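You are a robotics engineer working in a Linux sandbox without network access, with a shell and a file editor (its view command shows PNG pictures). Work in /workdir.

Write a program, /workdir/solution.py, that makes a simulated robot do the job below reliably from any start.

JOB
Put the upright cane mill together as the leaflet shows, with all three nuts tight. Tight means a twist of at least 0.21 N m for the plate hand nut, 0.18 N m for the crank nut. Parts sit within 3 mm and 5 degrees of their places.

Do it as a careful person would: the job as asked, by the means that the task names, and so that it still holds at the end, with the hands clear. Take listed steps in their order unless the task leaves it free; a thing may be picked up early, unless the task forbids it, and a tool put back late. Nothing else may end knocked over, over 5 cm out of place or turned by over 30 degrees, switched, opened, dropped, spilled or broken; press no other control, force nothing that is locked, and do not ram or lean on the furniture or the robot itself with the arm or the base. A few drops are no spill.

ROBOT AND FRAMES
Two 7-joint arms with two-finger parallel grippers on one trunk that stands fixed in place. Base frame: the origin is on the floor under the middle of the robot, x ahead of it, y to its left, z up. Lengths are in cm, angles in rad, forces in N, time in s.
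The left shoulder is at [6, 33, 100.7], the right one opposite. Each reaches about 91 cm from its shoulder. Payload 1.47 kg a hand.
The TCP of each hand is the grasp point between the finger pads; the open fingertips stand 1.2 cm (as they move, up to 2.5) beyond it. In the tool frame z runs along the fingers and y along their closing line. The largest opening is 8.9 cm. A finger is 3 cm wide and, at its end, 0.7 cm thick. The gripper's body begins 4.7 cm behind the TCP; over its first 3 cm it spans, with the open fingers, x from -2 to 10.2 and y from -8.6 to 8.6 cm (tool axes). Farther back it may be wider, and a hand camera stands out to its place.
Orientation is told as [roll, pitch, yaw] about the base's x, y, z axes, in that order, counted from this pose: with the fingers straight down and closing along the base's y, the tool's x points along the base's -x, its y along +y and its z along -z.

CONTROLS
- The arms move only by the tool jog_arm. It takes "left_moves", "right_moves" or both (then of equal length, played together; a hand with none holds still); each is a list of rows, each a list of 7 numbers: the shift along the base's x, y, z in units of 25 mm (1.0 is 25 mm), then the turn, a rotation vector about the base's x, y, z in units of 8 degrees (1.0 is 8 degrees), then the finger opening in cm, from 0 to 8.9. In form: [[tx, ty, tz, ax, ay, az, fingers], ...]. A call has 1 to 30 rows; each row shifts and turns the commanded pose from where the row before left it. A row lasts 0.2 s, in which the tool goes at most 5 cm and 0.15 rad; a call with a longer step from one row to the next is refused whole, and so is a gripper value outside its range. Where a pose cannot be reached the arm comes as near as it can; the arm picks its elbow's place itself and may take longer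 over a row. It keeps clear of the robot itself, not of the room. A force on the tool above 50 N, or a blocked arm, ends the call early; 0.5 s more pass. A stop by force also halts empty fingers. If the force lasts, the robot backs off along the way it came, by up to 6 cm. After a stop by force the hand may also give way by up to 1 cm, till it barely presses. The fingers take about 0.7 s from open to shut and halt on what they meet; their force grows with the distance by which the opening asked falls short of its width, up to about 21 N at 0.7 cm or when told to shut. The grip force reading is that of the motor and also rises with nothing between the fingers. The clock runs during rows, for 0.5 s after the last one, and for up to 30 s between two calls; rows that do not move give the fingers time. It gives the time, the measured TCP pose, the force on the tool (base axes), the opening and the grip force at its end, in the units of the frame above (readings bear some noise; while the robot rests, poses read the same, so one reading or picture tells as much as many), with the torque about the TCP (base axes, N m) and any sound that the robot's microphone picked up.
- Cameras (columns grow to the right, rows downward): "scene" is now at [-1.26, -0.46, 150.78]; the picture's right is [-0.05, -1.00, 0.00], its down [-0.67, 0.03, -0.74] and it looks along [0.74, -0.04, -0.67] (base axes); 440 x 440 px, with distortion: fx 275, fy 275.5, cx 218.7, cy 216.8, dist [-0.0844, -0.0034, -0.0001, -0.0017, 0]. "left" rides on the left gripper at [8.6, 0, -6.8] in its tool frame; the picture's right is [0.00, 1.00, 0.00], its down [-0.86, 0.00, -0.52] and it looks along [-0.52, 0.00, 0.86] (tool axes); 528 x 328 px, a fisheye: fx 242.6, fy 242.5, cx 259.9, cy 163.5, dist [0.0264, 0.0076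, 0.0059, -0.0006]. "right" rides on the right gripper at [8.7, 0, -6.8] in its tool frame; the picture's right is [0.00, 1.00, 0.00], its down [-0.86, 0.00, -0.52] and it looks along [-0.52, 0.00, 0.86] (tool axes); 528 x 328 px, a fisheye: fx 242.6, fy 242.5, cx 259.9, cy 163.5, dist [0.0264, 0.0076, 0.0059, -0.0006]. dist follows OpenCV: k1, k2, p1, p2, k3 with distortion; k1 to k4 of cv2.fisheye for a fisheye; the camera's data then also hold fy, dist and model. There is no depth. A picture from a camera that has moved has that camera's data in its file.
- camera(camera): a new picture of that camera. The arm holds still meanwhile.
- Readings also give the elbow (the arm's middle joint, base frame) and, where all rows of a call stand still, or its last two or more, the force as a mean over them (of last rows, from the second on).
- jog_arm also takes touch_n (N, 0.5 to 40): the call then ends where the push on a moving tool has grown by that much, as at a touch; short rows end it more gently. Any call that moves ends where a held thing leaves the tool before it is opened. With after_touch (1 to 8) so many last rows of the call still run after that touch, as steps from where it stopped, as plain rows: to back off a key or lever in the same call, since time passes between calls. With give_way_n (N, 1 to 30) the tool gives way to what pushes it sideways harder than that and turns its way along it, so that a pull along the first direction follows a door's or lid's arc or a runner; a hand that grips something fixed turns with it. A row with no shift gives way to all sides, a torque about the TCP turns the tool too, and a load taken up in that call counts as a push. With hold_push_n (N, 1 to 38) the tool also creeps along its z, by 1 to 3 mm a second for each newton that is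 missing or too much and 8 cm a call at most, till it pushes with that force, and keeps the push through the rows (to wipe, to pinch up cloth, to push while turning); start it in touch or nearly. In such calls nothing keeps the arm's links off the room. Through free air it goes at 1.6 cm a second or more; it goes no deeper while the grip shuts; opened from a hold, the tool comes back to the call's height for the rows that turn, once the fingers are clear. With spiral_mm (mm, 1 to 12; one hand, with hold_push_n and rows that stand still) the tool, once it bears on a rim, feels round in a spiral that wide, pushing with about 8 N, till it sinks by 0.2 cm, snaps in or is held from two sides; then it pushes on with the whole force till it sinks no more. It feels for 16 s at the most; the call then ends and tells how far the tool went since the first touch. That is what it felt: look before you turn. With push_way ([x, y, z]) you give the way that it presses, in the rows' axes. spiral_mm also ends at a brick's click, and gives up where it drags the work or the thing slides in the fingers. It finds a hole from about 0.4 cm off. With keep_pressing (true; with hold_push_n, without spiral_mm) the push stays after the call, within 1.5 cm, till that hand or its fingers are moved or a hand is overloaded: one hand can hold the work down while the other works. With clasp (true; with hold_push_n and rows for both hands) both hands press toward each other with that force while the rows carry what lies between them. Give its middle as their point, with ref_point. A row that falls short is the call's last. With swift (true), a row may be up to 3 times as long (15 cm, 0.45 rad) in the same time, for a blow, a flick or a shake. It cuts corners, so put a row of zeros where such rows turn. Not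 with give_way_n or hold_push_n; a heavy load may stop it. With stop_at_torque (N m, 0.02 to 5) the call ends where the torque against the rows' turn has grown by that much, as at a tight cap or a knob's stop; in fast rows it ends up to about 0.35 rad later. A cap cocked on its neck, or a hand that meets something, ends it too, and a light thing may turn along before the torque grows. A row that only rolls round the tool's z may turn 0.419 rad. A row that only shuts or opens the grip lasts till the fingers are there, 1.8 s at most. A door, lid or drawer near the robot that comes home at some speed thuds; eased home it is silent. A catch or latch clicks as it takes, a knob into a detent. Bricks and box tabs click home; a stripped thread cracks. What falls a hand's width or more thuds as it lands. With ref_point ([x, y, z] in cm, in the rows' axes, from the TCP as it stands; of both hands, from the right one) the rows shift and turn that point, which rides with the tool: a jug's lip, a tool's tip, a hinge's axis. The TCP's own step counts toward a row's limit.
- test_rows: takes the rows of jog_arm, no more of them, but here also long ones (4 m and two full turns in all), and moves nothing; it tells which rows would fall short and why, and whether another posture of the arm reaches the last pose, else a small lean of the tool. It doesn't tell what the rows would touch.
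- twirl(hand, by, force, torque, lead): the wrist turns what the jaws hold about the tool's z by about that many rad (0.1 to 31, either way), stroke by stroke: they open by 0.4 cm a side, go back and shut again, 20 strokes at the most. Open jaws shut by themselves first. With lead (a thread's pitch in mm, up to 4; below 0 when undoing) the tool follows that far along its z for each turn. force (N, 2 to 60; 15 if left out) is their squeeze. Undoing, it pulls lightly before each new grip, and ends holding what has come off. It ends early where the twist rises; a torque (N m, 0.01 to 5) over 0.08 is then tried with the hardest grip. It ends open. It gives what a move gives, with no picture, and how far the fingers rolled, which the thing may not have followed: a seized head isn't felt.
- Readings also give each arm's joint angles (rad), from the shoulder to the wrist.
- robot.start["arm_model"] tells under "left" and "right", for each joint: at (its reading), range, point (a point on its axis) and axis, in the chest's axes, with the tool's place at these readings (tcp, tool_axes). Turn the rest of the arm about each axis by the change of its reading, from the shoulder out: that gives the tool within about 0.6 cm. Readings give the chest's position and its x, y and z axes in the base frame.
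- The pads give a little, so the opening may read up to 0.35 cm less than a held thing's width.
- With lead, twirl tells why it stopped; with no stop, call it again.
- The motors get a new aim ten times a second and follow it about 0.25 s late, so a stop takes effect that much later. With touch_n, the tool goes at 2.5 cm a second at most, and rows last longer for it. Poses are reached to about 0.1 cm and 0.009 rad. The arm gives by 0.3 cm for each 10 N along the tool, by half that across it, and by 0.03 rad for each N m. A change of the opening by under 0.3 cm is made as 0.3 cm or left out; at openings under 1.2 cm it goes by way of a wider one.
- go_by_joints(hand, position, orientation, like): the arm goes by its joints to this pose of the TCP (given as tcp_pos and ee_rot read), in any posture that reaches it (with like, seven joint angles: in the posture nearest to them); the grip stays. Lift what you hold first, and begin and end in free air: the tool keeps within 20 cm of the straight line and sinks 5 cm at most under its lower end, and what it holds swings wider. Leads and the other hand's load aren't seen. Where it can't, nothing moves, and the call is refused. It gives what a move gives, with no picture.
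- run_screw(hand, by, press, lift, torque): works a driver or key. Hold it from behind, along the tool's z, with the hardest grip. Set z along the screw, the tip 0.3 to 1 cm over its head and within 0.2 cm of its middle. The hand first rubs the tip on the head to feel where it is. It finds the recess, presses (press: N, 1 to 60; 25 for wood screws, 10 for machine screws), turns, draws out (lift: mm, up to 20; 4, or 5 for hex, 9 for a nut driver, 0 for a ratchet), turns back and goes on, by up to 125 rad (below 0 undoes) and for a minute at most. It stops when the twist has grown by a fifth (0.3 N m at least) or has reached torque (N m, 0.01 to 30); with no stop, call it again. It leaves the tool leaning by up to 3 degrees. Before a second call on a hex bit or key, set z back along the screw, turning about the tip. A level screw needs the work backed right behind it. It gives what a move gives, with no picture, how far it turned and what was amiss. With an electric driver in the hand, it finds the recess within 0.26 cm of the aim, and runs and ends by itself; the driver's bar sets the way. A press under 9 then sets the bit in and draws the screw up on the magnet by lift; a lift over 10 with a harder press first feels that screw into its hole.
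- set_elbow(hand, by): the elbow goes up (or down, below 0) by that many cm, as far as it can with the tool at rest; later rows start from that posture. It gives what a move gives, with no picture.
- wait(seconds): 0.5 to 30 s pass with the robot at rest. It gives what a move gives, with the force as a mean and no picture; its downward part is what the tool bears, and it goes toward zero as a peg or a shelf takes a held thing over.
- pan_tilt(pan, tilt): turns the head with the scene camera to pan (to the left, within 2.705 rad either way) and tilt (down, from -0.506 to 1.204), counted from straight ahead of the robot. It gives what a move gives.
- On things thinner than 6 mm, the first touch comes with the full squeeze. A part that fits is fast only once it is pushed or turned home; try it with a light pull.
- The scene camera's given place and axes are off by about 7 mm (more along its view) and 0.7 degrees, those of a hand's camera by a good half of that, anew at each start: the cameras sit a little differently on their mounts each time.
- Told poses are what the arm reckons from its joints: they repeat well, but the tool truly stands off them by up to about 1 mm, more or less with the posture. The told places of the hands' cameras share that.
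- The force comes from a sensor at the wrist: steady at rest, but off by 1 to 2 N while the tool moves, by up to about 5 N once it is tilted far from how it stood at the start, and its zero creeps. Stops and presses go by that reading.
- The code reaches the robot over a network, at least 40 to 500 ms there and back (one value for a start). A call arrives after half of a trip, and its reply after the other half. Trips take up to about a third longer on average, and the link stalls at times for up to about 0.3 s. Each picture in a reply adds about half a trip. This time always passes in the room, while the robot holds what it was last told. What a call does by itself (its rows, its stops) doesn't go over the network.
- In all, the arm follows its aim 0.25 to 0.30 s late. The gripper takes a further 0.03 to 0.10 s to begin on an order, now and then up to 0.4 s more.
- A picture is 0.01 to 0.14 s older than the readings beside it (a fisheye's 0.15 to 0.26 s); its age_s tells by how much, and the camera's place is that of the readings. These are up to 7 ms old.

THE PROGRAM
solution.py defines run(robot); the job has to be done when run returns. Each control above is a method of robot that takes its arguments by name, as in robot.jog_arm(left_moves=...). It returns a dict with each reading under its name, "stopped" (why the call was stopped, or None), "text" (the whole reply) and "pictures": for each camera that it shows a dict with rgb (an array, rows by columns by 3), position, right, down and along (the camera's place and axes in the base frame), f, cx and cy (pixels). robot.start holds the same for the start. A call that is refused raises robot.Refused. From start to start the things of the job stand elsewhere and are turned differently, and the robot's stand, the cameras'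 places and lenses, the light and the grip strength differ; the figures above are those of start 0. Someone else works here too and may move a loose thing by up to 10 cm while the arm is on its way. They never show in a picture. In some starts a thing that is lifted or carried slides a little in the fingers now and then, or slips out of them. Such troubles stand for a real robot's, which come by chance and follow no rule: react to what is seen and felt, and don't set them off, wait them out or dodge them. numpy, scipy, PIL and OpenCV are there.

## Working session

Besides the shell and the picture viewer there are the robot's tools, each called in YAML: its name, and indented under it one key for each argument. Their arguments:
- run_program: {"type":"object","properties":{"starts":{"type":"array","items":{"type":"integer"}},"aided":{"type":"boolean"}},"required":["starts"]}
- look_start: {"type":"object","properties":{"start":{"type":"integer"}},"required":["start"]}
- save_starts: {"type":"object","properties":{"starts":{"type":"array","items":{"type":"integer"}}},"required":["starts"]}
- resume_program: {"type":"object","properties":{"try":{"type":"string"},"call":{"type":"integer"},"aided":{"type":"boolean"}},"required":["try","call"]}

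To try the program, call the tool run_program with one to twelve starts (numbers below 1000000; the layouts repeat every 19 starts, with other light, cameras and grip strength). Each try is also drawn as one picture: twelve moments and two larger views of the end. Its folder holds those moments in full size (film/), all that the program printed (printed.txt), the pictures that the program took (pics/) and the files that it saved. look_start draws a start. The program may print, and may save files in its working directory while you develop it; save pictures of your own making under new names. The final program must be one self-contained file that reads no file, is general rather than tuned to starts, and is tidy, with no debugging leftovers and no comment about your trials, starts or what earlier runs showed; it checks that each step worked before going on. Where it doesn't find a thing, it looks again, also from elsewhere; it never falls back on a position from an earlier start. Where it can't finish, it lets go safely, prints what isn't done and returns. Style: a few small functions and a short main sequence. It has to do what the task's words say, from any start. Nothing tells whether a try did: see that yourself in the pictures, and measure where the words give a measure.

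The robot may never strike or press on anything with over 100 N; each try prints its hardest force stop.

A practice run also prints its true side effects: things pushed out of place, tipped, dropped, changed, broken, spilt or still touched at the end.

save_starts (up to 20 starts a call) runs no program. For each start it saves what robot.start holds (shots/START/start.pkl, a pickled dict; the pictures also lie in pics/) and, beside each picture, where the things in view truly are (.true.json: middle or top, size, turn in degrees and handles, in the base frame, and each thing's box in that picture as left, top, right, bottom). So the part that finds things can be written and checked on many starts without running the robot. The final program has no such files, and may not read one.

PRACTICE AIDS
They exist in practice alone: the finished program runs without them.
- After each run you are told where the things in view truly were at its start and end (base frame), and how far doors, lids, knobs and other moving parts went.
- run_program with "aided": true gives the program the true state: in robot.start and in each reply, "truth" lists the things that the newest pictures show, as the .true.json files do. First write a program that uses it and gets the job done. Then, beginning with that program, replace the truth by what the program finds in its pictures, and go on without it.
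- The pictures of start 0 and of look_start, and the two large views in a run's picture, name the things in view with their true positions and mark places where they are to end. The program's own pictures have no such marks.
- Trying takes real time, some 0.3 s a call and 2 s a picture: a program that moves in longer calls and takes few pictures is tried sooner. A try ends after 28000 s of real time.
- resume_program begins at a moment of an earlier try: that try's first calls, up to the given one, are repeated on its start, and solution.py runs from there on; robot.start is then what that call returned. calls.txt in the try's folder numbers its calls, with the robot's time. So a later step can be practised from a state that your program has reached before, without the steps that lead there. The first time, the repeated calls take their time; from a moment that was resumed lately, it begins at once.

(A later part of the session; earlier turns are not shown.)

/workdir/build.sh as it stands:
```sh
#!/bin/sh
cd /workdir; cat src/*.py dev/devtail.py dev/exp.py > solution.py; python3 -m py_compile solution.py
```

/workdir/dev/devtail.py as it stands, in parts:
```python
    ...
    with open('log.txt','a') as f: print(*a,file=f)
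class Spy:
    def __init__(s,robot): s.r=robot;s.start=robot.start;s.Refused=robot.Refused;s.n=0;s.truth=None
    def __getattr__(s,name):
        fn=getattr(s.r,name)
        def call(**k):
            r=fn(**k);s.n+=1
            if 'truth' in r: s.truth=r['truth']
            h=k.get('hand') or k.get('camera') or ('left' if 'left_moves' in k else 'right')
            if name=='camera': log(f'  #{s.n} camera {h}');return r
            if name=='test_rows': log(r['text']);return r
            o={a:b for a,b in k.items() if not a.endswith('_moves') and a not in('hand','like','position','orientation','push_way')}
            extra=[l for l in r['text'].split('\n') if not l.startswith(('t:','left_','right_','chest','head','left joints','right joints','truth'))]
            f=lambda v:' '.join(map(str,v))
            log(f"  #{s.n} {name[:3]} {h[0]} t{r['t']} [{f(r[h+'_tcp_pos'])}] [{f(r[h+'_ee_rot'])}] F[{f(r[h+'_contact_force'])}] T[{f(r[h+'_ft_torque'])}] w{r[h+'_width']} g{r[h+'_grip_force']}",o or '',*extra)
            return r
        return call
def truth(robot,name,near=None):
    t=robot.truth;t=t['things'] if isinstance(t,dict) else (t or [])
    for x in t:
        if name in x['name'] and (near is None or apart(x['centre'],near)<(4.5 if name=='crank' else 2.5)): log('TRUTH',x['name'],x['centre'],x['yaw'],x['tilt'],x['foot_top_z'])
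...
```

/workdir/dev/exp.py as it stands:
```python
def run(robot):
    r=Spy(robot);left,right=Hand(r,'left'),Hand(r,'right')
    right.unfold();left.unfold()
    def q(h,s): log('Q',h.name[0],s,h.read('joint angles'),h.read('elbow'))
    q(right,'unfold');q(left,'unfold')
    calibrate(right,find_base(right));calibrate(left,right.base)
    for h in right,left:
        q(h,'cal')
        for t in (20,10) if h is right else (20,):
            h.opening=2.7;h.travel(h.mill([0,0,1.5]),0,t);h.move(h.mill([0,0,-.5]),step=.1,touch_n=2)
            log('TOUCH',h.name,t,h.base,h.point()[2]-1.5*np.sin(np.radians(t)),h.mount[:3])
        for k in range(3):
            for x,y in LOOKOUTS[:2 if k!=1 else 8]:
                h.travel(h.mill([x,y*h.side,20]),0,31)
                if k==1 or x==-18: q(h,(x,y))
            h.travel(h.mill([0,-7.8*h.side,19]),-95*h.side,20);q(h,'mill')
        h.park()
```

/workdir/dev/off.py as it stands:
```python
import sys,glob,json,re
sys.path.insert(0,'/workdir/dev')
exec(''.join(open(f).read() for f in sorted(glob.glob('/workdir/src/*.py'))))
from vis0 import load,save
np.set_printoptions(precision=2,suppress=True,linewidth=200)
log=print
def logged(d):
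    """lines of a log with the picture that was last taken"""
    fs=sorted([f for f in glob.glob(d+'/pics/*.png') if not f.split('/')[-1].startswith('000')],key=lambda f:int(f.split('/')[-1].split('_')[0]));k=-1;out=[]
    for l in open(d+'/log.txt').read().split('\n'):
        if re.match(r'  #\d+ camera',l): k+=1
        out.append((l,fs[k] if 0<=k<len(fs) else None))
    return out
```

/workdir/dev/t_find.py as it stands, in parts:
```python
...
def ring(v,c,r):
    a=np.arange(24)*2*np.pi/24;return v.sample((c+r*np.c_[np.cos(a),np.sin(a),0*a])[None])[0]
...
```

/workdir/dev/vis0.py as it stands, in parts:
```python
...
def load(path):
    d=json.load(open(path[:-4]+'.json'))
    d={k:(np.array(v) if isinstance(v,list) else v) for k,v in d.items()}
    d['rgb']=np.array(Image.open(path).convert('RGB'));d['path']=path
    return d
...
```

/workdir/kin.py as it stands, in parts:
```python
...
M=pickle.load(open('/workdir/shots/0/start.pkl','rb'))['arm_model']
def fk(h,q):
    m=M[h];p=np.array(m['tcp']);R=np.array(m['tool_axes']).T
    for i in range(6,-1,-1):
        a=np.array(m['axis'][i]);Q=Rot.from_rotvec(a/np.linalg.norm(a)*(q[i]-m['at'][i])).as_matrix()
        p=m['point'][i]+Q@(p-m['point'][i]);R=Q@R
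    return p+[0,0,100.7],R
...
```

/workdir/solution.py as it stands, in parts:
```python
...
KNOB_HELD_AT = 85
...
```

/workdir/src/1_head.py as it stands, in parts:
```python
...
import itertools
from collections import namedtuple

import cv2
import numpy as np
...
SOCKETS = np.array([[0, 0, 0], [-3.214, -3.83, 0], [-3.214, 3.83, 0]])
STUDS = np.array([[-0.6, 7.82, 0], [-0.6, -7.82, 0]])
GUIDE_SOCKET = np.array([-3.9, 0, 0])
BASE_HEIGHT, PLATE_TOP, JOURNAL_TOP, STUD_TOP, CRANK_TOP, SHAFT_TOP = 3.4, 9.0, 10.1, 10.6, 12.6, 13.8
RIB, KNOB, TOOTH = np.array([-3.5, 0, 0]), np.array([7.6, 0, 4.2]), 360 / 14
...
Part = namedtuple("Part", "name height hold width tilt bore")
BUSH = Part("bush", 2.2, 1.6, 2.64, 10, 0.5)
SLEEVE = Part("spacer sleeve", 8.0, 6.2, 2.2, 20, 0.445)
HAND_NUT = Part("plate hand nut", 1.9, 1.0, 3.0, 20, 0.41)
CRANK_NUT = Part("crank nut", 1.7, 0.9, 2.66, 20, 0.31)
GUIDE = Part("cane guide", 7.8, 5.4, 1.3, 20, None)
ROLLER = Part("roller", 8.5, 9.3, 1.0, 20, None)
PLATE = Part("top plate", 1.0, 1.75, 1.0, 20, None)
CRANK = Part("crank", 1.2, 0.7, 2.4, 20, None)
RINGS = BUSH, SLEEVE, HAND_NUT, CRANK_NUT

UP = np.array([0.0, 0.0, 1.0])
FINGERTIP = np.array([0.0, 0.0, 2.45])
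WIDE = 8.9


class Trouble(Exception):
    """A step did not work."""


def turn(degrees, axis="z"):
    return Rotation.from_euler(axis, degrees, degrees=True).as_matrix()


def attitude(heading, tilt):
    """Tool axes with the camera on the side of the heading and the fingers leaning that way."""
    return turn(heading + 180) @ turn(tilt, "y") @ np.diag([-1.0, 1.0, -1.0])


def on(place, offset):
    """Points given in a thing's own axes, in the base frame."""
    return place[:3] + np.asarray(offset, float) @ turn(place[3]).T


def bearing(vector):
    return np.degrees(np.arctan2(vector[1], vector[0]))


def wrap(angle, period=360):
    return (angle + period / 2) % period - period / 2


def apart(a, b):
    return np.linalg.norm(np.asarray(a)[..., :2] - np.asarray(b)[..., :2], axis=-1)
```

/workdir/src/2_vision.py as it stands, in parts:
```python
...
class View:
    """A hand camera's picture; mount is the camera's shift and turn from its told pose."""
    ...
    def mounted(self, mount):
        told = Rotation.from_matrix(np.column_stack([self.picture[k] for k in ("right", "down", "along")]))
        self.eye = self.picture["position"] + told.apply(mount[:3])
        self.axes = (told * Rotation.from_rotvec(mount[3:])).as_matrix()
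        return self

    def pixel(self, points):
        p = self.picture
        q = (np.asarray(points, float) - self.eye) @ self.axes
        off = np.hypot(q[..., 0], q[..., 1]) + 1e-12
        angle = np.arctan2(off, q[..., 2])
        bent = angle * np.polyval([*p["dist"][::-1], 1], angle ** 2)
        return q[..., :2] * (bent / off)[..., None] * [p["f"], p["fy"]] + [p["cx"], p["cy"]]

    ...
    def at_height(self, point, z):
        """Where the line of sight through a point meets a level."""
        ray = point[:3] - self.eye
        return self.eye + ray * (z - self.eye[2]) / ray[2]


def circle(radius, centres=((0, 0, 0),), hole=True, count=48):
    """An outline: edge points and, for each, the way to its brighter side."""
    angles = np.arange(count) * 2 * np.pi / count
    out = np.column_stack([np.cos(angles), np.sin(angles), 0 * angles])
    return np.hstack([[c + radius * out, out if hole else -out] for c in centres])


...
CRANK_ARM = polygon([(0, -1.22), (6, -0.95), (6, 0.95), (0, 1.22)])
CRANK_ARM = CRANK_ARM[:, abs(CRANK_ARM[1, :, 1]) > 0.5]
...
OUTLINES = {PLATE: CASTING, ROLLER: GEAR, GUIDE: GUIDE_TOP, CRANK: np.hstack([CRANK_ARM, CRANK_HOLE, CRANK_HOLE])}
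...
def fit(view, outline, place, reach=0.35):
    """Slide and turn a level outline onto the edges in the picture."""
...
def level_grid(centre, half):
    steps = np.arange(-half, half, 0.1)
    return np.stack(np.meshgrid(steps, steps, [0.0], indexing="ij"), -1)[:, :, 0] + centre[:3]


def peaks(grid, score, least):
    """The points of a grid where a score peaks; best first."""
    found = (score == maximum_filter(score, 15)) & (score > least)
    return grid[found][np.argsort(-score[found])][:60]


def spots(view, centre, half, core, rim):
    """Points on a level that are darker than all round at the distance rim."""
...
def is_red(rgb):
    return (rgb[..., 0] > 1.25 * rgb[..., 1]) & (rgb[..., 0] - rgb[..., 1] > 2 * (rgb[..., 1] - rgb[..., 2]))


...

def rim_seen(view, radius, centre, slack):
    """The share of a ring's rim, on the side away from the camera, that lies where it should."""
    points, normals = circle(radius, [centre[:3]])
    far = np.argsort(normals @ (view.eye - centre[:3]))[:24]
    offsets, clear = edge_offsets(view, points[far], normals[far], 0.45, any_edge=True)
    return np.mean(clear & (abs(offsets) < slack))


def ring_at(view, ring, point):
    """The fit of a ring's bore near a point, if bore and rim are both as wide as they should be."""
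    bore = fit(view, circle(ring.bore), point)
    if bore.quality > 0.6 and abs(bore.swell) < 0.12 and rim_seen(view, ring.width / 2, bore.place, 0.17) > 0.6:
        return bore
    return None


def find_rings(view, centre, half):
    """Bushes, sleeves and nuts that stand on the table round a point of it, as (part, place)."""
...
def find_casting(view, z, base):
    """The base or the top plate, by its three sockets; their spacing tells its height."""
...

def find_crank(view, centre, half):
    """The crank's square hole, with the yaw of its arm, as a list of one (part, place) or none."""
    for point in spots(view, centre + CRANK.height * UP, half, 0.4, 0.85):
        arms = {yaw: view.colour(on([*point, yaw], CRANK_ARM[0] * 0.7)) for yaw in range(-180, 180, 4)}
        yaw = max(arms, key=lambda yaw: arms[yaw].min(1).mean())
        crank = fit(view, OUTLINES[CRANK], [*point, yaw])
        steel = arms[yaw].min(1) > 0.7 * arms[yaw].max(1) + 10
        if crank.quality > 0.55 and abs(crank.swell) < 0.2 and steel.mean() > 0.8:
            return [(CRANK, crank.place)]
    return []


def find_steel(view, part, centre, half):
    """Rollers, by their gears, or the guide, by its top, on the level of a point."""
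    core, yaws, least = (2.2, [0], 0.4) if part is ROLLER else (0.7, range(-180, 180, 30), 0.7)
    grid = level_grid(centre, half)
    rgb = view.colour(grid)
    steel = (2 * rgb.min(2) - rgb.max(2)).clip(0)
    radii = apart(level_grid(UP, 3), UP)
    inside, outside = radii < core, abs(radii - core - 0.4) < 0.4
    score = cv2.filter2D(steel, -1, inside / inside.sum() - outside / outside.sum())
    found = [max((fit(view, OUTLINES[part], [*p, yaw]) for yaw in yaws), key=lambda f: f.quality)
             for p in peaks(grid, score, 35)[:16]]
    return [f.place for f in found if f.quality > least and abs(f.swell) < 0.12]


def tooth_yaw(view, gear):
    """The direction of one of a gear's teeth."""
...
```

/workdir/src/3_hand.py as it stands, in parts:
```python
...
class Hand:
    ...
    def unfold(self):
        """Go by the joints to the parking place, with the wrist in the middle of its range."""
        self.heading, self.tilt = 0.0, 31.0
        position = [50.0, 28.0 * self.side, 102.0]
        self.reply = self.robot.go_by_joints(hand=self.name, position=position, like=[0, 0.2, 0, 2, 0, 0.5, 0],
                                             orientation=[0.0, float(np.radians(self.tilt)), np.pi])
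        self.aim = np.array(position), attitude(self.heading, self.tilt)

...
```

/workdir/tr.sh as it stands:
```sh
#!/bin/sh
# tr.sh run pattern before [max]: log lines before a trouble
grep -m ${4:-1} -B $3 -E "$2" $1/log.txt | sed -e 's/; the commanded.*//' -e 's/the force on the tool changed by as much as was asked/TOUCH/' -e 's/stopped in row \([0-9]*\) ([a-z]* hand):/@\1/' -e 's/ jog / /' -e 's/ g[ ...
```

```bash
cd /workdir && python3 - <<'E'
from kin import *
np.set_printoptions(precision=1,suppress=True,linewidth=200)
b=np.array([-1.9,.72,2.19,2.41,-1.01,.86,.84])
for a in (M['right']['at'],[1.24,-.72,-.95,2.41,-1.01,.86,.84],[.14,-.47,0,2.55,-.14,.53,.24]):
    print(np.array([fk('right',q)[0] for q in np.linspace(a,b,7)]).tolist().__repr__()[:0],*[fk('right',q)[0] for q in np.linspace(a,b,7)])
E
sed -i 's/like=\[0, 0.2, 0, 2, 0, 0.5, 0\]/like=ELBOW_OUT/; s/position = \[50.0, 28.0/position = [52.0, 28.0/' src/3_hand.py; sed -i 's/^WIDE = 8.9/WIDE = 8.9\nELBOW_OUT = [-1.9, 0.7, 2.2, 2.4, -1.0, 0.85, 0.85]/' src/1_head.py
sed -i 's/h.travel(h.mill(\[0,-7.8\*h.side,19\]),-95\*h.side,20)/h.go(h.mill([-13,-7.8*h.side,14]),-95*h.side,20);h.go(h.mill([-.6,-7.8*h.side,14]));q(h,"stud");h.go(h.mill([-13,0,14]),0)/; s/^def run(robot):/def run(robot):\n    try: run2(robot)\n    except Trouble as t: log("Q",t)\ndef run2(robot):/' dev/exp.py; sed -i 's/-7.8\*h.side/(7.8 if h is right else 4)/g' dev/exp.py; ./build.sh
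```

```text
 [ 41.9 -19.7 105.7] [ 44.5 -22.1 105.3] [ 46.9 -24.6  98.2] [ 47.1 -26.8  88.7] [ 46.5 -26.1  83.4] [ 48.8 -24.5  87.6] [ 51.9 -27.9 101.8]
 [ 51.9 -27.9 101.8] [ 51.9 -30.7 105.8] [ 52.2 -31.5  99.3] [ 50.6 -31.8  88.5] [ 48.2 -29.1  82.1] [ 49.3 -25.5  86.5] [ 51.9 -27.9 101.8]
 [ 49.9 -27.7 101.9] [ 49.2 -29.2  93.1] [ 47.1 -29.6  85.3] [ 45.2 -27.9  81. ] [ 45.7 -25.2  82. ] [ 48.9 -24.4  89.1] [ 51.9 -27.9 101.8]
```

run_program:
  starts: [29]
  aided: true

```text
start 29: the program ran to its end; ended at 249 s after 102 calls; force stops 0; side effects: none; picture: runs/020_start29/film.png
truly, at the start (base frame, cm): brass bush middle [56.9, -20.2, 75.1], turned -61.0 degrees; brass bush middle [52.0, -24.2, 75.1], turned -93.0 degrees; brass bush middle [55.4, -33.7, 75.1], turned -88.0 degrees; brass bush middle [62.3, -19.8, 75.1], turned -89.0 degrees; brass bush middle [63.6, -25.6, 75.1], turned -105.0 degrees; brass bush middle [75.0, -37.3, 75.1], turned -59.0 degrees; driving roller middle [71.0, 37.5, 81.7], turned -90.0 degrees; side roller middle [71.0, 29.0, 79.9], turned -90.0 degrees; side roller middle [71.0, 20.5, 79.9], turned -90.0 degrees; cane guide middle [71.1, 14.2, 78.6], turned -90.0 degrees; spacer sleeve middle [68.0, -45.7, 78.0], turned -70.0 degrees; spacer sleeve middle [60.8, -38.4, 78.0], turned -65.0 degrees; mill top plate middle [58.1, 26.1, 75.5], turned -101.0 degrees; mill crank middle [83.0, -26.4, 76.7], turned -80.0 degrees; plate hand nut middle [59.4, -11.4, 74.9], turned -86.0 degrees; plate hand nut middle [70.4, -24.1, 74.9], turned -114.0 degrees
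truly, at the end (base frame, cm): brass bush middle [56.9, -20.2, 75.1], turned -61.0 degrees; brass bush middle [52.0, -24.2, 75.1], turned -93.0 degrees; brass bush middle [55.4, -33.7, 75.1], turned -88.0 degrees; brass bush middle [62.3, -19.8, 75.1], turned -89.0 degrees; brass bush middle [63.6, -25.6, 75.1], turned -105.0 degrees; brass bush middle [75.0, -37.3, 75.1], turned -59.0 degrees; driving roller middle [71.0, 37.5, 81.7], turned -90.0 degrees; side roller middle [71.0, 29.0, 79.9], turned -90.0 degrees; side roller middle [71.0, 20.5, 79.9], turned -90.0 degrees; cane guide middle [71.1, 14.2, 78.6], turned -90.0 degrees; spacer sleeve middle [68.0, -45.7, 78.0], turned -70.0 degrees; spacer sleeve middle [60.8, -38.4, 78.0], turned -65.0 degrees; mill top plate middle [58.1, 26.1, 75.5], turned -101.0 degrees; mill crank middle [83.0, -26.4, 76.7], turned -80.0 degrees; plate hand nut middle [59.4, -11.4, 74.9], turned -86.0 degrees; plate hand nut middle [70.4, -24.1, 74.9], turned -114.0 degrees
```

```bash
cd /workdir && grep -h ^TOUCH runs/020*/log.txt | cut -c1-100; grep ^Q runs/020_start29/log.txt | tr -s ' ' | grep -v mill
```

```text
TOUCH right 20 [70.63 -3.13 76.9  -0.19] 77.00466768977864 [ 0.11 -0.22  0.34]
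TOUCH right 10 [70.63 -3.13 76.9  -0.19] 76.9773947815307 [ 0.11 -0.22  0.34]
TOUCH left 20 [70.61 -3.01 77.35 -0.04] 77.44135337117982 [-0.6  -0.03 -0.33]
Q r unfold [-1.89 0.74 2.19 2.41 -1.03 0.87 0.85] [ 4.6 -50.9 124.39]
Q l unfold [-1.89 0.74 2.19 2.41 -1.03 0.87 0.85] [ 4.49 50.91 124.4 ]
Q r cal [-0.65 -0.59 0.73 2.5 0.59 0.62 -0.31] [ -2.29 -22.3 127.21]
Q r (-18, 21) [-0.59 -0.5 0.82 2.52 0.49 0.48 -0.12] [ -0.92 -23.72 128.1 ]
Q r stud [ 0.26 1.22 0.82 0.41 -0.44 1.47 -1.1 ] [ 32.79 -21.91 107.41]
Q r (-18, 21) [ 0.18 -0.35 0.03 2.54 -0.24 0.44 0.41] [ 0.9 -33.79 130.01]
Q r (-5, 28) [ 0.15 0.05 -0.12 2.13 -0.04 0.41 0.07] [ 12.78 -32.58 129.7 ]
Q r (-24, 33) [ 0.07 -0.64 -0.16 2.75 -0.11 0.48 -0.01] [ -7.33 -34.69 127.31]
Q r (1, 14) [ 0.17 0.31 0.1 1.78 -0.33 0.55 0.5 ] [ 19.7 -30. 127.02]
Q r (1, 41) [-0.31 0.27 0.14 1.85 0.13 0.5 -0.29] [ 18.5 -36.3 127.49]
Q r (-20, 2) [ 0.06 -0.14 0.58 2.27 -0.44 0.59 0.97] [ 5.99 -30.1 130.32]
Q r (-12, 47) [ 0.08 -0.08 -0.43 2.26 0.33 0.47 -0.62] [ 8.49 -34.99 130.31]
Q r (-2, 0) [ 0.5 0.4 0.01 1.63 -0.42 0.67 0.79] [ 20.3 -25.12 125.6 ]
Q r stud [ 0.32 1.17 0.46 0.42 -0.1 1.45 -1.18] [ 32.61 -21.7 107.7 ]
Q r (-18, 21) [ 0.45 -0.36 -0.24 2.53 -0.43 0.46 0.54] [ 1.59 -36.51 129.9 ]
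Q r stud [ 0.42 1.14 -0.02 0.44 0.35 1.45 -1.26] [ 32.41 -21.29 108.09]
Q l cal [-0.75 -0.64 0.81 2.48 0.7 0.67 -0.38] [ -2.11 20.29 126.4 ]
Q l (-18, 21) [-0.72 -0.58 1.04 2.44 0.6 0.55 -0.07] [ -1.4 20.49 126.71]
Q l stud [-2.54 -0.97 2.54 0.83 0.84 1.44 -1.54] [ 29.59 20.39 113.78]
Q l (-18, 21) [-0.72 -0.57 1.04 2.44 0.59 0.56 -0.05] [ -1.28 20.59 126.71]
Q l (-5, 28) [-1.72 -0.24 1.83 2.09 0.31 0.46 -0.06] [ 12.2 25.59 128.88]
Q l (-24, 33) [-0.56 -0.78 0.65 2.7 0.71 0.65 -0.43] [ -7.1 20.89 124.48]
Q l (1, 14) [-1.93 -0.62 2.1 1.66 0.54 0.66 0.05] [ 17. 16.71 122.99]
Q l (1, 41) [-2.35 -0.4 2.16 1.84 0.67 0.6 -0.53] [ 19.09 26. 126.51]
Q l (-20, 2) [-0.89 -0.6 1.51 2.12 0.41 0.66 0.46] [ -0.2 17. 124.99]
Q l (-12, 47) [-0.73 -0.15 0.49 2.31 0.42 0.47 -0.56] [ 7.7 31.2 130.42]
Q l (-2, 0) [ 0.07 0.65 0.78 1.39 -0.95 0.98 1.08] [ 26.5 28.01 121.7 ]
Q l stud [-0.09 1.15 1.18 0.84 -0.71 1.4 -1.01] [ 33.91 30.5 110.8 ]
Q l (-18, 21) [-0.38 -0.39 0.73 2.47 0.15 0.46 0.26] [ 0.3 27.01 129.3 ]
Q l stud [-0. 1.02 0.82 0.86 -0.36 1.31 -1.12] [ 32.79 29.2 113. ]
```

```bash
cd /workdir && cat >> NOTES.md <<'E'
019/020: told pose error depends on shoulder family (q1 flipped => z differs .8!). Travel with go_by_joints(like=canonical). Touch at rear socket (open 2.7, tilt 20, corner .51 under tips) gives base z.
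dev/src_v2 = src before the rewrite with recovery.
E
cp -r src dev/src_v2; python3 - <<'E'
p='src/1_head.py';s=open(p).read()
s=s.replace("ELBOW_OUT = [-1.9, 0.7, 2.2, 2.4, -1.0, 0.85, 0.85]\n","")
s=s.replace("from collections import namedtuple\n","from collections import namedtuple\nfrom functools import partial\n")
s=s.replace('GUIDE = Part("cane guide", 7.8, 5.4, 1.3, 20, None)','GUIDE = Part("cane guide", 7.8, 5.4, 1.35, 14, None)')
s=s.replace('''RINGS = BUSH, SLEEVE, HAND_NUT, CRANK_NUT
''','''RINGS = BUSH, SLEEVE, HAND_NUT, CRANK_NUT

# A fallen part: its colour, the slope of its axis, and its sections (from, to, radius) counted from where it is held.
Lying = namedtuple("Lying", "colour slope sections")
LYING = {BUSH: Lying("brass", 18, [(-0.6, 0.6, 1.32), (-1.7, -0.6, 0.9)]),
         SLEEVE: Lying("black", 0, [(-4.5, 3.5, 1.1)]),
         HAND_NUT: Lying("black", 0, [(-0.95, 0.95, 1.5)]),
         CRANK_NUT: Lying("brass", 0, [(-0.85, 0.85, 1.33)]),
         GUIDE: Lying("steel", 0, [(-3.4, 2.8, 0.69), (-5, -3.4, 0.42)]),
         ROLLER: Lying("wood", 4, [(-2.8, 2.8, 2.3), (2.8, 3.7, 2.6), (-4.8, 6.3, 0.5)])}
''')
s=s.replace('''def apart(a, b):''','''def sin(degrees):
    return np.sin(np.radians(degrees))


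def apart(a, b):''')
open(p,'w').write(s)

p='src/2_vision.py';s=open(p).read()
s=s.replace('''def rim_seen(view, radius, centre, slack):
    """The share of a ring's rim, on the side away from the camera, that lies where it should."""
    points, normals = circle(radius, [centre[:3]])
''','''def rim_seen(view, radius, centre, slack, hole=False):
    """The share of a rim, on the side where no flank shows, that lies where it should."""
    points, normals = circle(radius, [centre[:3]], not hole)
''')
a=s.index('def find_crank(');b=s.index('def find_steel')
s=s[:a]+'''def crank_at(view, point, outline):
    """The place of the crank whose hole is near a point, if it is there."""
    arms = {yaw: view.colour(on([*point[:3], yaw], CRANK_ARM[0] * 0.7)) for yaw in range(-180, 180, 4)}
    yaw = max(arms, key=lambda yaw: arms[yaw].min(1).mean())
    crank = fit(view, outline, [*point[:3], yaw])
    steel = arms[yaw].min(1) > 0.7 * arms[yaw].max(1) + 10
    return crank.place if crank.quality > 0.55 and abs(crank.swell) < 0.2 and steel.mean() > 0.6 else None


def find_crank(view, centre, half):
    """The crank on the table round a point of it, as a list of one (part, place) or none."""
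    found = (crank_at(view, point, OUTLINES[CRANK]) for point in spots(view, centre + CRANK.height * UP, half, 0.4, 0.85))
    return [(CRANK, place) for place in found if place is not None][:1]


'''+s[b:]
s=s.rstrip('\n')+'''


def materials(rgb):
    """Masks of the parts' colours, and of all that is neither the green table nor a red casting."""
    red, green, blue = np.moveaxis(rgb, -1, 0)
    table = (green > 1.2 * red) & (blue > 1.1 * red)
    light = np.median(np.append(green[table], 100))
    brass = (blue < 0.62 * green) & (red > 0.75 * green)
    return {"brass": brass, "wood": brass & (red > 1.45 * green), "black": (rgb.max(-1) < 0.75 * light) & ~brass,
            "steel": rgb.min(-1) > np.maximum(0.7 * rgb.max(-1), 0.7 * light),
            "any": ~(table & (green > 0.55 * light)) & ~is_red(rgb)}


def find_fallen(view, part, centre, half):
    """Where a part may lie on its side round a point of the ground, as (score, place); yaw is toward its top."""
    colour, _, sections = LYING[part]
    grid = level_grid(centre + sections[0][2] * UP, half)
    masks, scores = materials(view.colour(grid)), []
    for yaw in range(0, 360, 8):
        along, across, _ = np.moveaxis(level_grid(0 * UP, 7) @ turn(yaw), -1, 0)
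        blocks = [(low < along) & (along < high) & (abs(across) < radius) for low, high, radius in sections]
        inside = np.any(blocks, axis=0).astype(np.float32)
        margin = cv2.dilate(inside, cv2.getStructuringElement(cv2.MORPH_ELLIPSE, (11, 11))) - inside
        scores.append(cv2.filter2D(np.float32(masks["any"]), -1, inside / inside.sum() - margin / margin.sum())
                      * cv2.filter2D(np.float32(masks[colour]), -1, 1.5 * blocks[0] / blocks[0].sum()).clip(0, 1))
    scored = np.dstack([grid, 8 * np.argmax(scores, axis=0), np.max(scores, axis=0)])
    return [(found[4], found[:4]) for found in peaks(scored, scored[..., 4], 0.5)]


'''
open(p,'w').write(s)
E
cat > src/3_hand.py <<'E'
# ---------------------------------------------------------------- moving

class Hand:
    """One arm, steered by a point that rides with the tool: the fingertips or a held part's foot."""

    def __init__(self, robot, name, fitted):
        self.robot, self.name, self.reply, self.fitted = robot, name, robot.start, fitted
        self.side = 1 if name == "left" else -1
        self.mount, self.base = np.zeros(6), None
        self.rider, self.opening, self.taken_from = FINGERTIP, WIDE, None
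        self.aim, self.heading, self.tilt = self.pose(), 180.0, 0.0

    def read(self, key):
        return np.array(self.reply[f"{self.name}_{key}"], float)

    def pose(self):
        return self.read("tcp_pos"), Rotation.from_euler("xyz", self.read("ee_rot")).as_matrix() @ attitude(180, 0)

    def point(self, pose=None):
        tcp, axes = pose or self.pose()
        return tcp + axes @ self.rider

    def steer_by(self, point):
        tcp, axes = self.pose()
        self.rider = (point[:3] - tcp) @ axes

    def mill(self, offset, z=0.0):
        """A point given in the mill's axes, as this arm reckons it."""
        return on(self.base, offset) + z * UP

    def table(self, point):
        return np.array([*point[:2], self.base[2] - BASE_HEIGHT])

    def follow(self, share):
        """Rows count from the commanded pose, which is not told: draw its estimate toward the measured one."""
        (aim, aim_axes), (tcp, axes) = self.aim, self.pose()
        twist = Rotation.from_matrix(axes @ aim_axes.T).as_rotvec()
        self.aim = aim + share * (tcp - aim), Rotation.from_rotvec(share * twist).as_matrix() @ aim_axes
        if np.linalg.norm(twist) > 0.06:
            self.heading, self.tilt = wrap(bearing(axes[:, 1]) + 90), np.degrees(np.arcsin(axes[2, 0]))

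    def jog(self, rows, **options):
        """Play rows; tells why they were cut short, if so."""
        for first in range(0, len(rows), 30):
            chunk = [[*map(float, row), float(self.opening)] for row in rows[first:first + 30]]
            self.reply = self.robot.jog_arm(**{f"{self.name}_moves": chunk}, **options)
            if self.reply["stopped"]:
                break
        if self.reply["stopped"] or "hold_push_n" in options:
            self.follow(1)
        return self.reply["stopped"]

    def move(self, point, heading=None, tilt=None, step=3.0, swing=8.0, **options):
        """Take the steered point straight to a place while the tool turns about it."""
        start = np.array([*self.point(self.aim), self.heading, self.tilt])
        goal = np.array([*point[:3], self.heading if heading is None else heading, self.tilt if tilt is None else tilt])
        count = int(max(np.linalg.norm((goal - start)[:3]) / step, np.linalg.norm((goal - start)[3:]) / swing)) + 1
        rows = []
        for stage in np.linspace(start, goal, count + 1):
            axes = attitude(*stage[3:])
            tcp = stage[:3] - axes @ self.rider
            twist = Rotation.from_matrix(axes @ self.aim[1].T).as_rotvec(degrees=True)
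            pieces = int(np.linalg.norm(twist) / 8.3) + 1
            rows += [np.append((tcp - self.aim[0]) / 2.5, twist / 8) / pieces] * pieces
            self.aim, (self.heading, self.tilt) = (tcp, axes), stage[3:]
        return self.jog([*rows, np.zeros(6)], **options)

    def go(self, point, heading=None, tilt=None, **options):
        """A move through free air."""
        for _ in range(3):
            if self.move(point, heading, tilt, **options):
                raise Trouble(self.reply["stopped"])
            if np.linalg.norm(self.point() - point[:3]) < 0.3:
                return self.follow(0.1)
            self.follow(1)
        raise Trouble(f"the {self.name} hand falls short of its aim")

    def rise(self, z, **options):
        point = self.point(self.aim)
        if point[2] < z - 0.2:
            self.go([*point[:2], z], **options)

    def lower(self, point):
        """Go gently to a point, or as far as a touch."""
        return self.move(point, step=0.15, touch_n=3)

    def swing(self, point, heading, tilt):
        """Go by the joints. The told poses hold only while the arm keeps to one kind of posture."""
        axes = attitude(heading, tilt)
        self.aim, self.heading, self.tilt = (point[:3] - axes @ self.rider, axes), heading, tilt
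        try:
            self.reply = self.robot.go_by_joints(
                hand=self.name, position=self.aim[0].tolist(),
                orientation=Rotation.from_matrix(axes @ attitude(180, 0)).as_euler("xyz").tolist(),
                like=[0.2, 0.4, 0, 1.7, 0, 0.8, float(0.3 + self.side * np.radians(heading))])
        finally:
            arrived = np.linalg.norm(self.point() - point[:3]) < 1
            self.follow(0.3 if arrived else 1)
        if self.reply["stopped"] or not arrived:
            raise Trouble(self.reply["stopped"] or f"the {self.name} hand falls short of its aim")

    def travel(self, point, heading, tilt):
        """Go to a point by way of a level above the mill."""
        self.rise(self.base[2] + ABOVE)
        self.swing([*point[:2], self.base[2] + ABOVE], heading, tilt)
        self.go(point)

    def park(self):
        self.travel(self.mill([-18, 30 * self.side, ABOVE]), 0, 31)

    def grip(self, opening):
        self.opening = opening
        self.jog(np.zeros((3, 6)))
        return float(self.read("width"))

    def release(self, gap=0.9):
        self.grip(min(WIDE, float(self.read("width")) + gap))
        self.rider, self.taken_from = FINGERTIP, None

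    def look(self):
        return View(self.robot.camera(camera=self.name)["pictures"][self.name], self.mount)

    def look_down(self, point):
        """A picture from high above a point."""
        self.rise(self.base[2] + ABOVE)
        self.opening = WIDE
        self.travel([point[0] - 2.7, point[1], self.base[2] + ABOVE], 0, 31)
        return self.look()

    def reaches(self, tips, heading, tilt):
        along = attitude(heading, tilt)[:, 2]
        wrists = np.array([tips, [*tips[:2], self.base[2] + ABOVE]]) - 27.15 * along - [6, 33 * self.side, 100.7]
        return np.hypot(wrists @ along, np.linalg.norm(np.cross(wrists, along), axis=1) - 7.6).max() < 63.5


def find_base(hand):
    for x, y in (55, -5), (60, -15), (60, 5), (48, -10):
        hand.swing([x, y, 98], 0, 31)
        base = find_casting(hand.look(), 77, True)
        if base is not None:
            return base
    raise Trouble("the mill's base is not to be seen")


def calibrate(hand, base):
    """Find how the camera sits on the hand, and where the base is, from views all round it and from a touch."""
    sights, hand.base = [], base
    hand.swing(hand.mill([-5, 0, ABOVE]), 0, 31)
    for x, y, heading, tilt in [(-5, 0, 0, 45), (-3, 10, 0, 20), (-3, -7, 0, 20), (-7, 0, 50, 20), (-9, 0, -10, 5),
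                                (-3, 3, -70, 20), (-5, 4, -120, 10), (-7, 0, -160, -25)]:
        hand.go(on(base, [x, y * hand.side, STUD_TOP + 3]), heading * hand.side, tilt)
        view = hand.look()
        seen = find_casting(view, base[2], True)
        for socket in SOCKETS if seen is not None else []:
            hole = fit(view, circle(0.94), on(seen, socket))
            if hole.quality > 0.8:
                sights.append((view, socket, view.pixel(hole.place[:3])))

    def misses(guess, felt):
        seen = [view.mounted(guess[4:]).pixel(on(guess[:4], socket)) - pixel for view, socket, pixel in sights]
        return np.concatenate([*seen, guess[4:7] * 0.4, guess[7:] * 25, 10 * (guess[2] - np.array(felt))])

    solve = partial(least_squares, misses, [*base, *hand.mount], loss="soft_l1", f_scale=0.4, x_scale="jac")
    best = solve(args=[[]])
    if len(sights) < 15 or np.std(best.fun) > 0.8:
        raise Trouble(f"the {hand.name} camera could not be calibrated on the base")
    hand.base, hand.opening = best.x[:4], 2.7
    hand.travel(hand.mill(1.7 * UP), 0, 20)
    if not hand.lower(hand.mill(-0.7 * UP)):
        raise Trouble("the base is not felt where it was seen")
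    hand.base, hand.mount = np.split(solve(args=[[hand.point()[2] - 1.5 * sin(20)]]).x, [4])
    log("cal", best.x, np.std(best.fun), hand.point()[2] - 1.5 * sin(20), [*hand.base.round(4).tolist(), *hand.mount.round(5).tolist()])
    hand.park()


def posts(hand, things):
    """Points on the sides of the mill and of the loose things, which the gripper has to miss."""
    shapes = {ROLLER: [(0 * UP, 2.8), (6.3 * UP, 0.6)],
              CRANK: [(0 * UP, 1.2), ([3.5, 0, 0], 1.2), (KNOB, 1.2)],
              PLATE: [([-1.5, y, 0], 3) for y in (-6.5, 0, 6.5)] + [(RIB + 2 * UP, 1.4)]}
    rounds = [(hand.mill(stud, STUD_TOP), 0.5) for stud in STUDS] + [(hand.mill(SPOUT), 1.7)]
    rounds += [(hand.mill([x, y, 0]), 1.3) for x in (-5.4, -1.5, 2.2) for y in (-8.8, -4.4, 0, 4.4, 8.8)]
    for part, place in things + hand.fitted:
        rounds += [(on(place, top), radius) for top, radius in shapes.get(part, [(0 * UP, part.width / 2)])]
    return np.vstack([circle(radius, [top - depth * UP for depth in np.arange(0, top[2] - hand.table(top)[2])],
                             count=12)[0] for top, radius in rounds])


def clearance(tips, heading, tilt, opening, points):
    """The least gap between the points and the fingers, their links, the gripper's body and the camera."""
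    x, y, z = ((points - tips) @ attitude(heading, tilt)).T
    half = opening / 2
    blocks = [(-1.5, 1.5, half + 0.7, 0), (-1.5, 1.5, half + 1.35, 1), (-1, 1, half + 3.2, 4.8), (-1, 1, half + 5, 6.2),
              (-3, 3, 5.3, 7), (0, 11, 1.3, 9), (-5.9, 0, 1.7, 10.8)]
    return min(np.max([back - x, x - front, abs(y) - side, z + low], axis=0).min() for back, front, side, low in blocks)


E
cat > src/4_handling.py <<'E'
# ---------------------------------------------------------------- handling parts

def lookouts(hand):
    """Pictures of the table, beginning with this hand's side of the mill."""
    for x, y in (-15, 21), (-2, 28), (-17, 2), (-21, 33), (4, 14), (4, 41), (-9, 47), (1, 0), (-13, -11):
        yield hand.look_down(hand.mill([x, y * hand.side, 0]))


def add_things(things, hand, view):
    """Add the loose parts that stand upright in a picture to a list of (part, place)."""
    below = hand.table(view.eye)
    found = find_crank(view, below, 26) + find_rings(view, below, 26)
    found += [(part, place) for part, z in ((ROLLER, 8.8), (GUIDE, 8.5))
              for place in find_steel(view, part, below + z * UP, 24)]
    plate = find_casting(view, below[2] + PLATE.height, False)
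    if plate is not None and plate[2] < hand.base[2]:
        found.append((PLATE, np.append(view.at_height(plate, below[2] + PLATE.height), plate[3])))
    for part, place in found:
        if not over_mill(hand, place) and all(apart(place, other) > 1.5 for _, other in things):
            things.append((part, place))


def over_mill(hand, point):
    x, y, _ = (point[:3] - hand.base[:3]) @ turn(hand.base[3])
    return -6.5 < x < 3.3 and abs(y) < 9.8


def survey(hand, wanted):
    """The places of the wanted parts, each with the points of what stands round it."""
    things = []
    for count, view in enumerate(lookouts(hand)):
        add_things(things, hand, view)
        if count and any(part is wanted for part, _ in things):
            log("survey", count, "".join(sorted(CODE[k] for k, p in things)))
            return [(place, posts(hand, [thing for thing in things if thing[1] is not place]))
                    for part, place in things if part is wanted]
    raise Trouble(f"no {wanted.name} is to be seen")


def worth(hand, tips, heading, tilt, points):
    """How good a grasp is: in reach, with room round the gripper, and with the wrist little turned."""
    if not hand.reaches(tips, heading, tilt):
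        return -9
    return min(clearance(tips, heading, tilt, hand.opening, points), 1.5) - abs(heading) / 400


def grasp(hand, name, width, tips, foot):
    """Close on a part with the fingertips at a point; from then on the hand is steered by the part's foot."""
    hand.move(tips, step=0.5, touch_n=6)
    if not -0.4 < hand.grip(0) - width < 0.25:
        raise Trouble(f"the {name} is not between the fingers")
    hand.steer_by(foot)
    hand.rider[1] = (foot - tips) @ hand.pose()[1][:, 1]
    hand.taken_from = hand.point(), hand.heading, hand.tilt
    log("grasp", name, foot, hand.heading, hand.rider)


def take(hand, part, place, offset=(0, 0, 0)):
    """Take an upright part whose upper face is at a place."""
    grasp(hand, part.name, part.width, on(place, offset) + (part.hold - part.height) * UP, place[:3] - part.height * UP)


def take_ring(hand, ring):
    """Take the one of these rings that is easiest to get at; gives the points of what stands round."""
    found = survey(hand, ring)
    hand.opening, down = ring.width + 1.2, (ring.hold - ring.height) * UP
    (place, points), heading = max(itertools.product(found, range(-90, 91, 10)),
                                   key=lambda way: worth(hand, way[0][0][:3] + down, way[1], ring.tilt, way[0][1]))
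    hand.travel(place[:3] + 2 * UP, heading, ring.tilt)
    seen = ring_at(hand.look(), ring, place, 0.6)
    if not seen:
        raise Trouble(f"the {ring.name} is no longer where it was")
    hand.go(seen.place[:3] + UP)
    take(hand, ring, seen.place)
    return points


def look_closer(hand, part, place, heading, height):
    """A part's exact place, seen from straight above."""
    hand.travel(on([*place[:3], heading], [-4.9, 0, height]), heading, part.tilt)
    seen = fit(hand.look(), OUTLINES[part], place, 0.5)
    log("closer", part.name, seen.place, round(seen.swell, 2), round(seen.quality, 2))
    if seen.quality < 0.45 or abs(seen.swell) > 0.1:
        raise Trouble(f"the {part.name} is no longer where it was")
    return seen.place


def glide(hand, goal, heading, points):
    """Carry the held part over a point, no higher than the things on the way call for."""
    way = np.linspace([*hand.point()[:2], hand.heading], [*goal[:2], heading], 25)
    hang, width = (FINGERTIP - hand.rider) @ attitude(0, hand.tilt).T, hand.read("width")
    for z in hand.table(goal)[2] + np.arange(3.5, 20):
        if all(clearance(on([x, y, z, yaw], hang), yaw, hand.tilt, width, points) > 0.8
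               and (apart(points[points[:, 2] > z - 0.8], (x, y)) > 2.9).all() for x, y, yaw in way[1:]):
            break
    hand.rise(z, step=0.8)
    hand.go([*goal[:2], hand.point(hand.aim)[2]], heading)


def carry(hand, mouth, heading, points):
    """Bring the held part low along the front of the mill, and from there over a point."""
    front = hand.mill([-13, 0, 0])[0]
    glide(hand, [front, hand.point()[1]], hand.heading, points)
    glide(hand, [front, mouth[1]], heading, points)
    hand.rise(mouth[2] + 2)
    hand.go([*mouth[:2], hand.point(hand.aim)[2]])


def check_hold(hand, part, yaw):
    """Allow for how far the held part has slid down in the fingers; gives the yaw that it is seen to have."""
    face, view = hand.point() + part.height * UP, hand.look()
    seen = fit(view, circle(part.bore) if part.bore else OUTLINES[part], [*face, yaw], 0.5)
    sight, shift = [view.eye - face, seen.place[:3] - face] @ turn(hand.heading)
    log("held", part.name, face, shift[:2], round(seen.place[3] - yaw, 1), round(seen.swell, 2), round(seen.quality, 2)); truth(hand.robot, part.name, face)
    if shift[0] > 0.18 and seen.quality > 0.35 and abs(seen.swell) < 0.1:
        hand.steer_by(hand.point() - min(1, shift[0] * sight[2] / sight[0]) * UP)
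    return seen.place[3]


def feel_round(hand, push):
    hand.jog(np.zeros((3, 6)), hold_push_n=push, spiral_mm=3, push_way=[0, 0, -1])


def push_home(hand, part, seat, depth):
    """Lower the held part's foot from depth above its seat, feeling round for the way where it hangs."""
    hand.go(seat + (depth + 1.2) * UP, step=1)
    goal = seat - 0.2 * UP
    for _ in range(4):
        hand.lower(goal)
        log("touch", hand.point() - seat)
        if hand.read("width") < part.width - 0.45:
            raise Trouble(f"the {part.name} slipped out of the fingers")
        if hand.point()[2] < seat[2] + min(0.6, 0.6 * depth):
            return
        if apart(hand.point(), seat) > 0.5:
            break
        feel_round(hand, 8)
        goal[:2] = hand.point()[:2]
    raise Trouble(f"the {part.name} does not go home")


def sits(hand, part, seat):
    """The place of the part's upper face, if it is seen with its foot at a point of the mill."""
    face = np.append(seat + part.height * UP, hand.base[3])
    for offset in [-7, 0, 0], [5, 4 * hand.side, 0], [0, 0, 0]:
        view = hand.look_down(seat + offset)
        if part in RINGS:
            good = rim_seen(view, part.width / 2, face, 0.22) > 0.6; log("sits", part.name, round(rim_seen(view, part.width / 2, face, 0.22), 2), face)
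        elif part is PLATE:
            good = np.mean([rim_seen(view, 0.95, hole, 0.22, True) for hole in on(face, SOCKETS)]) > 0.6; log("sits", part.name, np.mean([rim_seen(view, 0.95, hole, 0.22, True) for hole in on(face, SOCKETS)]).round(2), face)
        elif part is CRANK:
            seen = crank_at(view, face, CRANK_ARM); log("sits", part.name, int(seen is not None), seen)
            good = seen is not None
            face[3] = seen[3] if good else 0
        else:
            seen = fit(view, OUTLINES[part], face); log("sits", part.name, round(seen.quality, 2), seen.place - face, round(seen.swell, 2))
            good = seen.quality > 0.5 and apart(seen.place, face) < 0.35 and abs(seen.swell) < 0.12
        truth(hand.robot, part.name, face)
        if good:
            return face
    return None


def put_back(hand):
    """Return what the hand holds to where it was taken from, and get clear."""
    if hand.taken_from and hand.read("width") > 0.5:
        foot, heading, tilt = hand.taken_from
        hand.move(hand.point() + 3 * UP, step=0.5)
        hand.travel(foot + 3.5 * UP, heading, tilt)
        hand.lower(foot - 0.3 * UP)
    hand.release()
    hand.rise(hand.base[2] + ABOVE)


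# ---------------------------------------------------------------- picking up what has fallen

def fallen_in(hand, view, part, things):
    """(score, place) of what looks like the fallen part, on the table or on the mill, and is nothing else."""
    deck = hand.base[2] + PLATE_TOP * any(known is PLATE for known, _ in hand.fitted)
    known = [top for kind, place in things + hand.fitted if kind is not PLATE
             for top in on(place, [0 * UP, KNOB / 2, KNOB] if kind is CRANK else [0 * UP, -kind.height / 2 * UP])]
    return [(score, place) for z in (hand.table(view.eye)[2], deck)
            for score, place in find_fallen(view, part, np.append(view.eye[:2], z), 20)
            if over_mill(hand, place) == (z == deck)
            and all(apart(view.at_height(place, top[2]), top) > 1.6 for top in known)]


def seek_fallen(hand, part, things):
    """Search all round for a fallen part, and make sure of it from above."""
    views = list(lookouts(hand))
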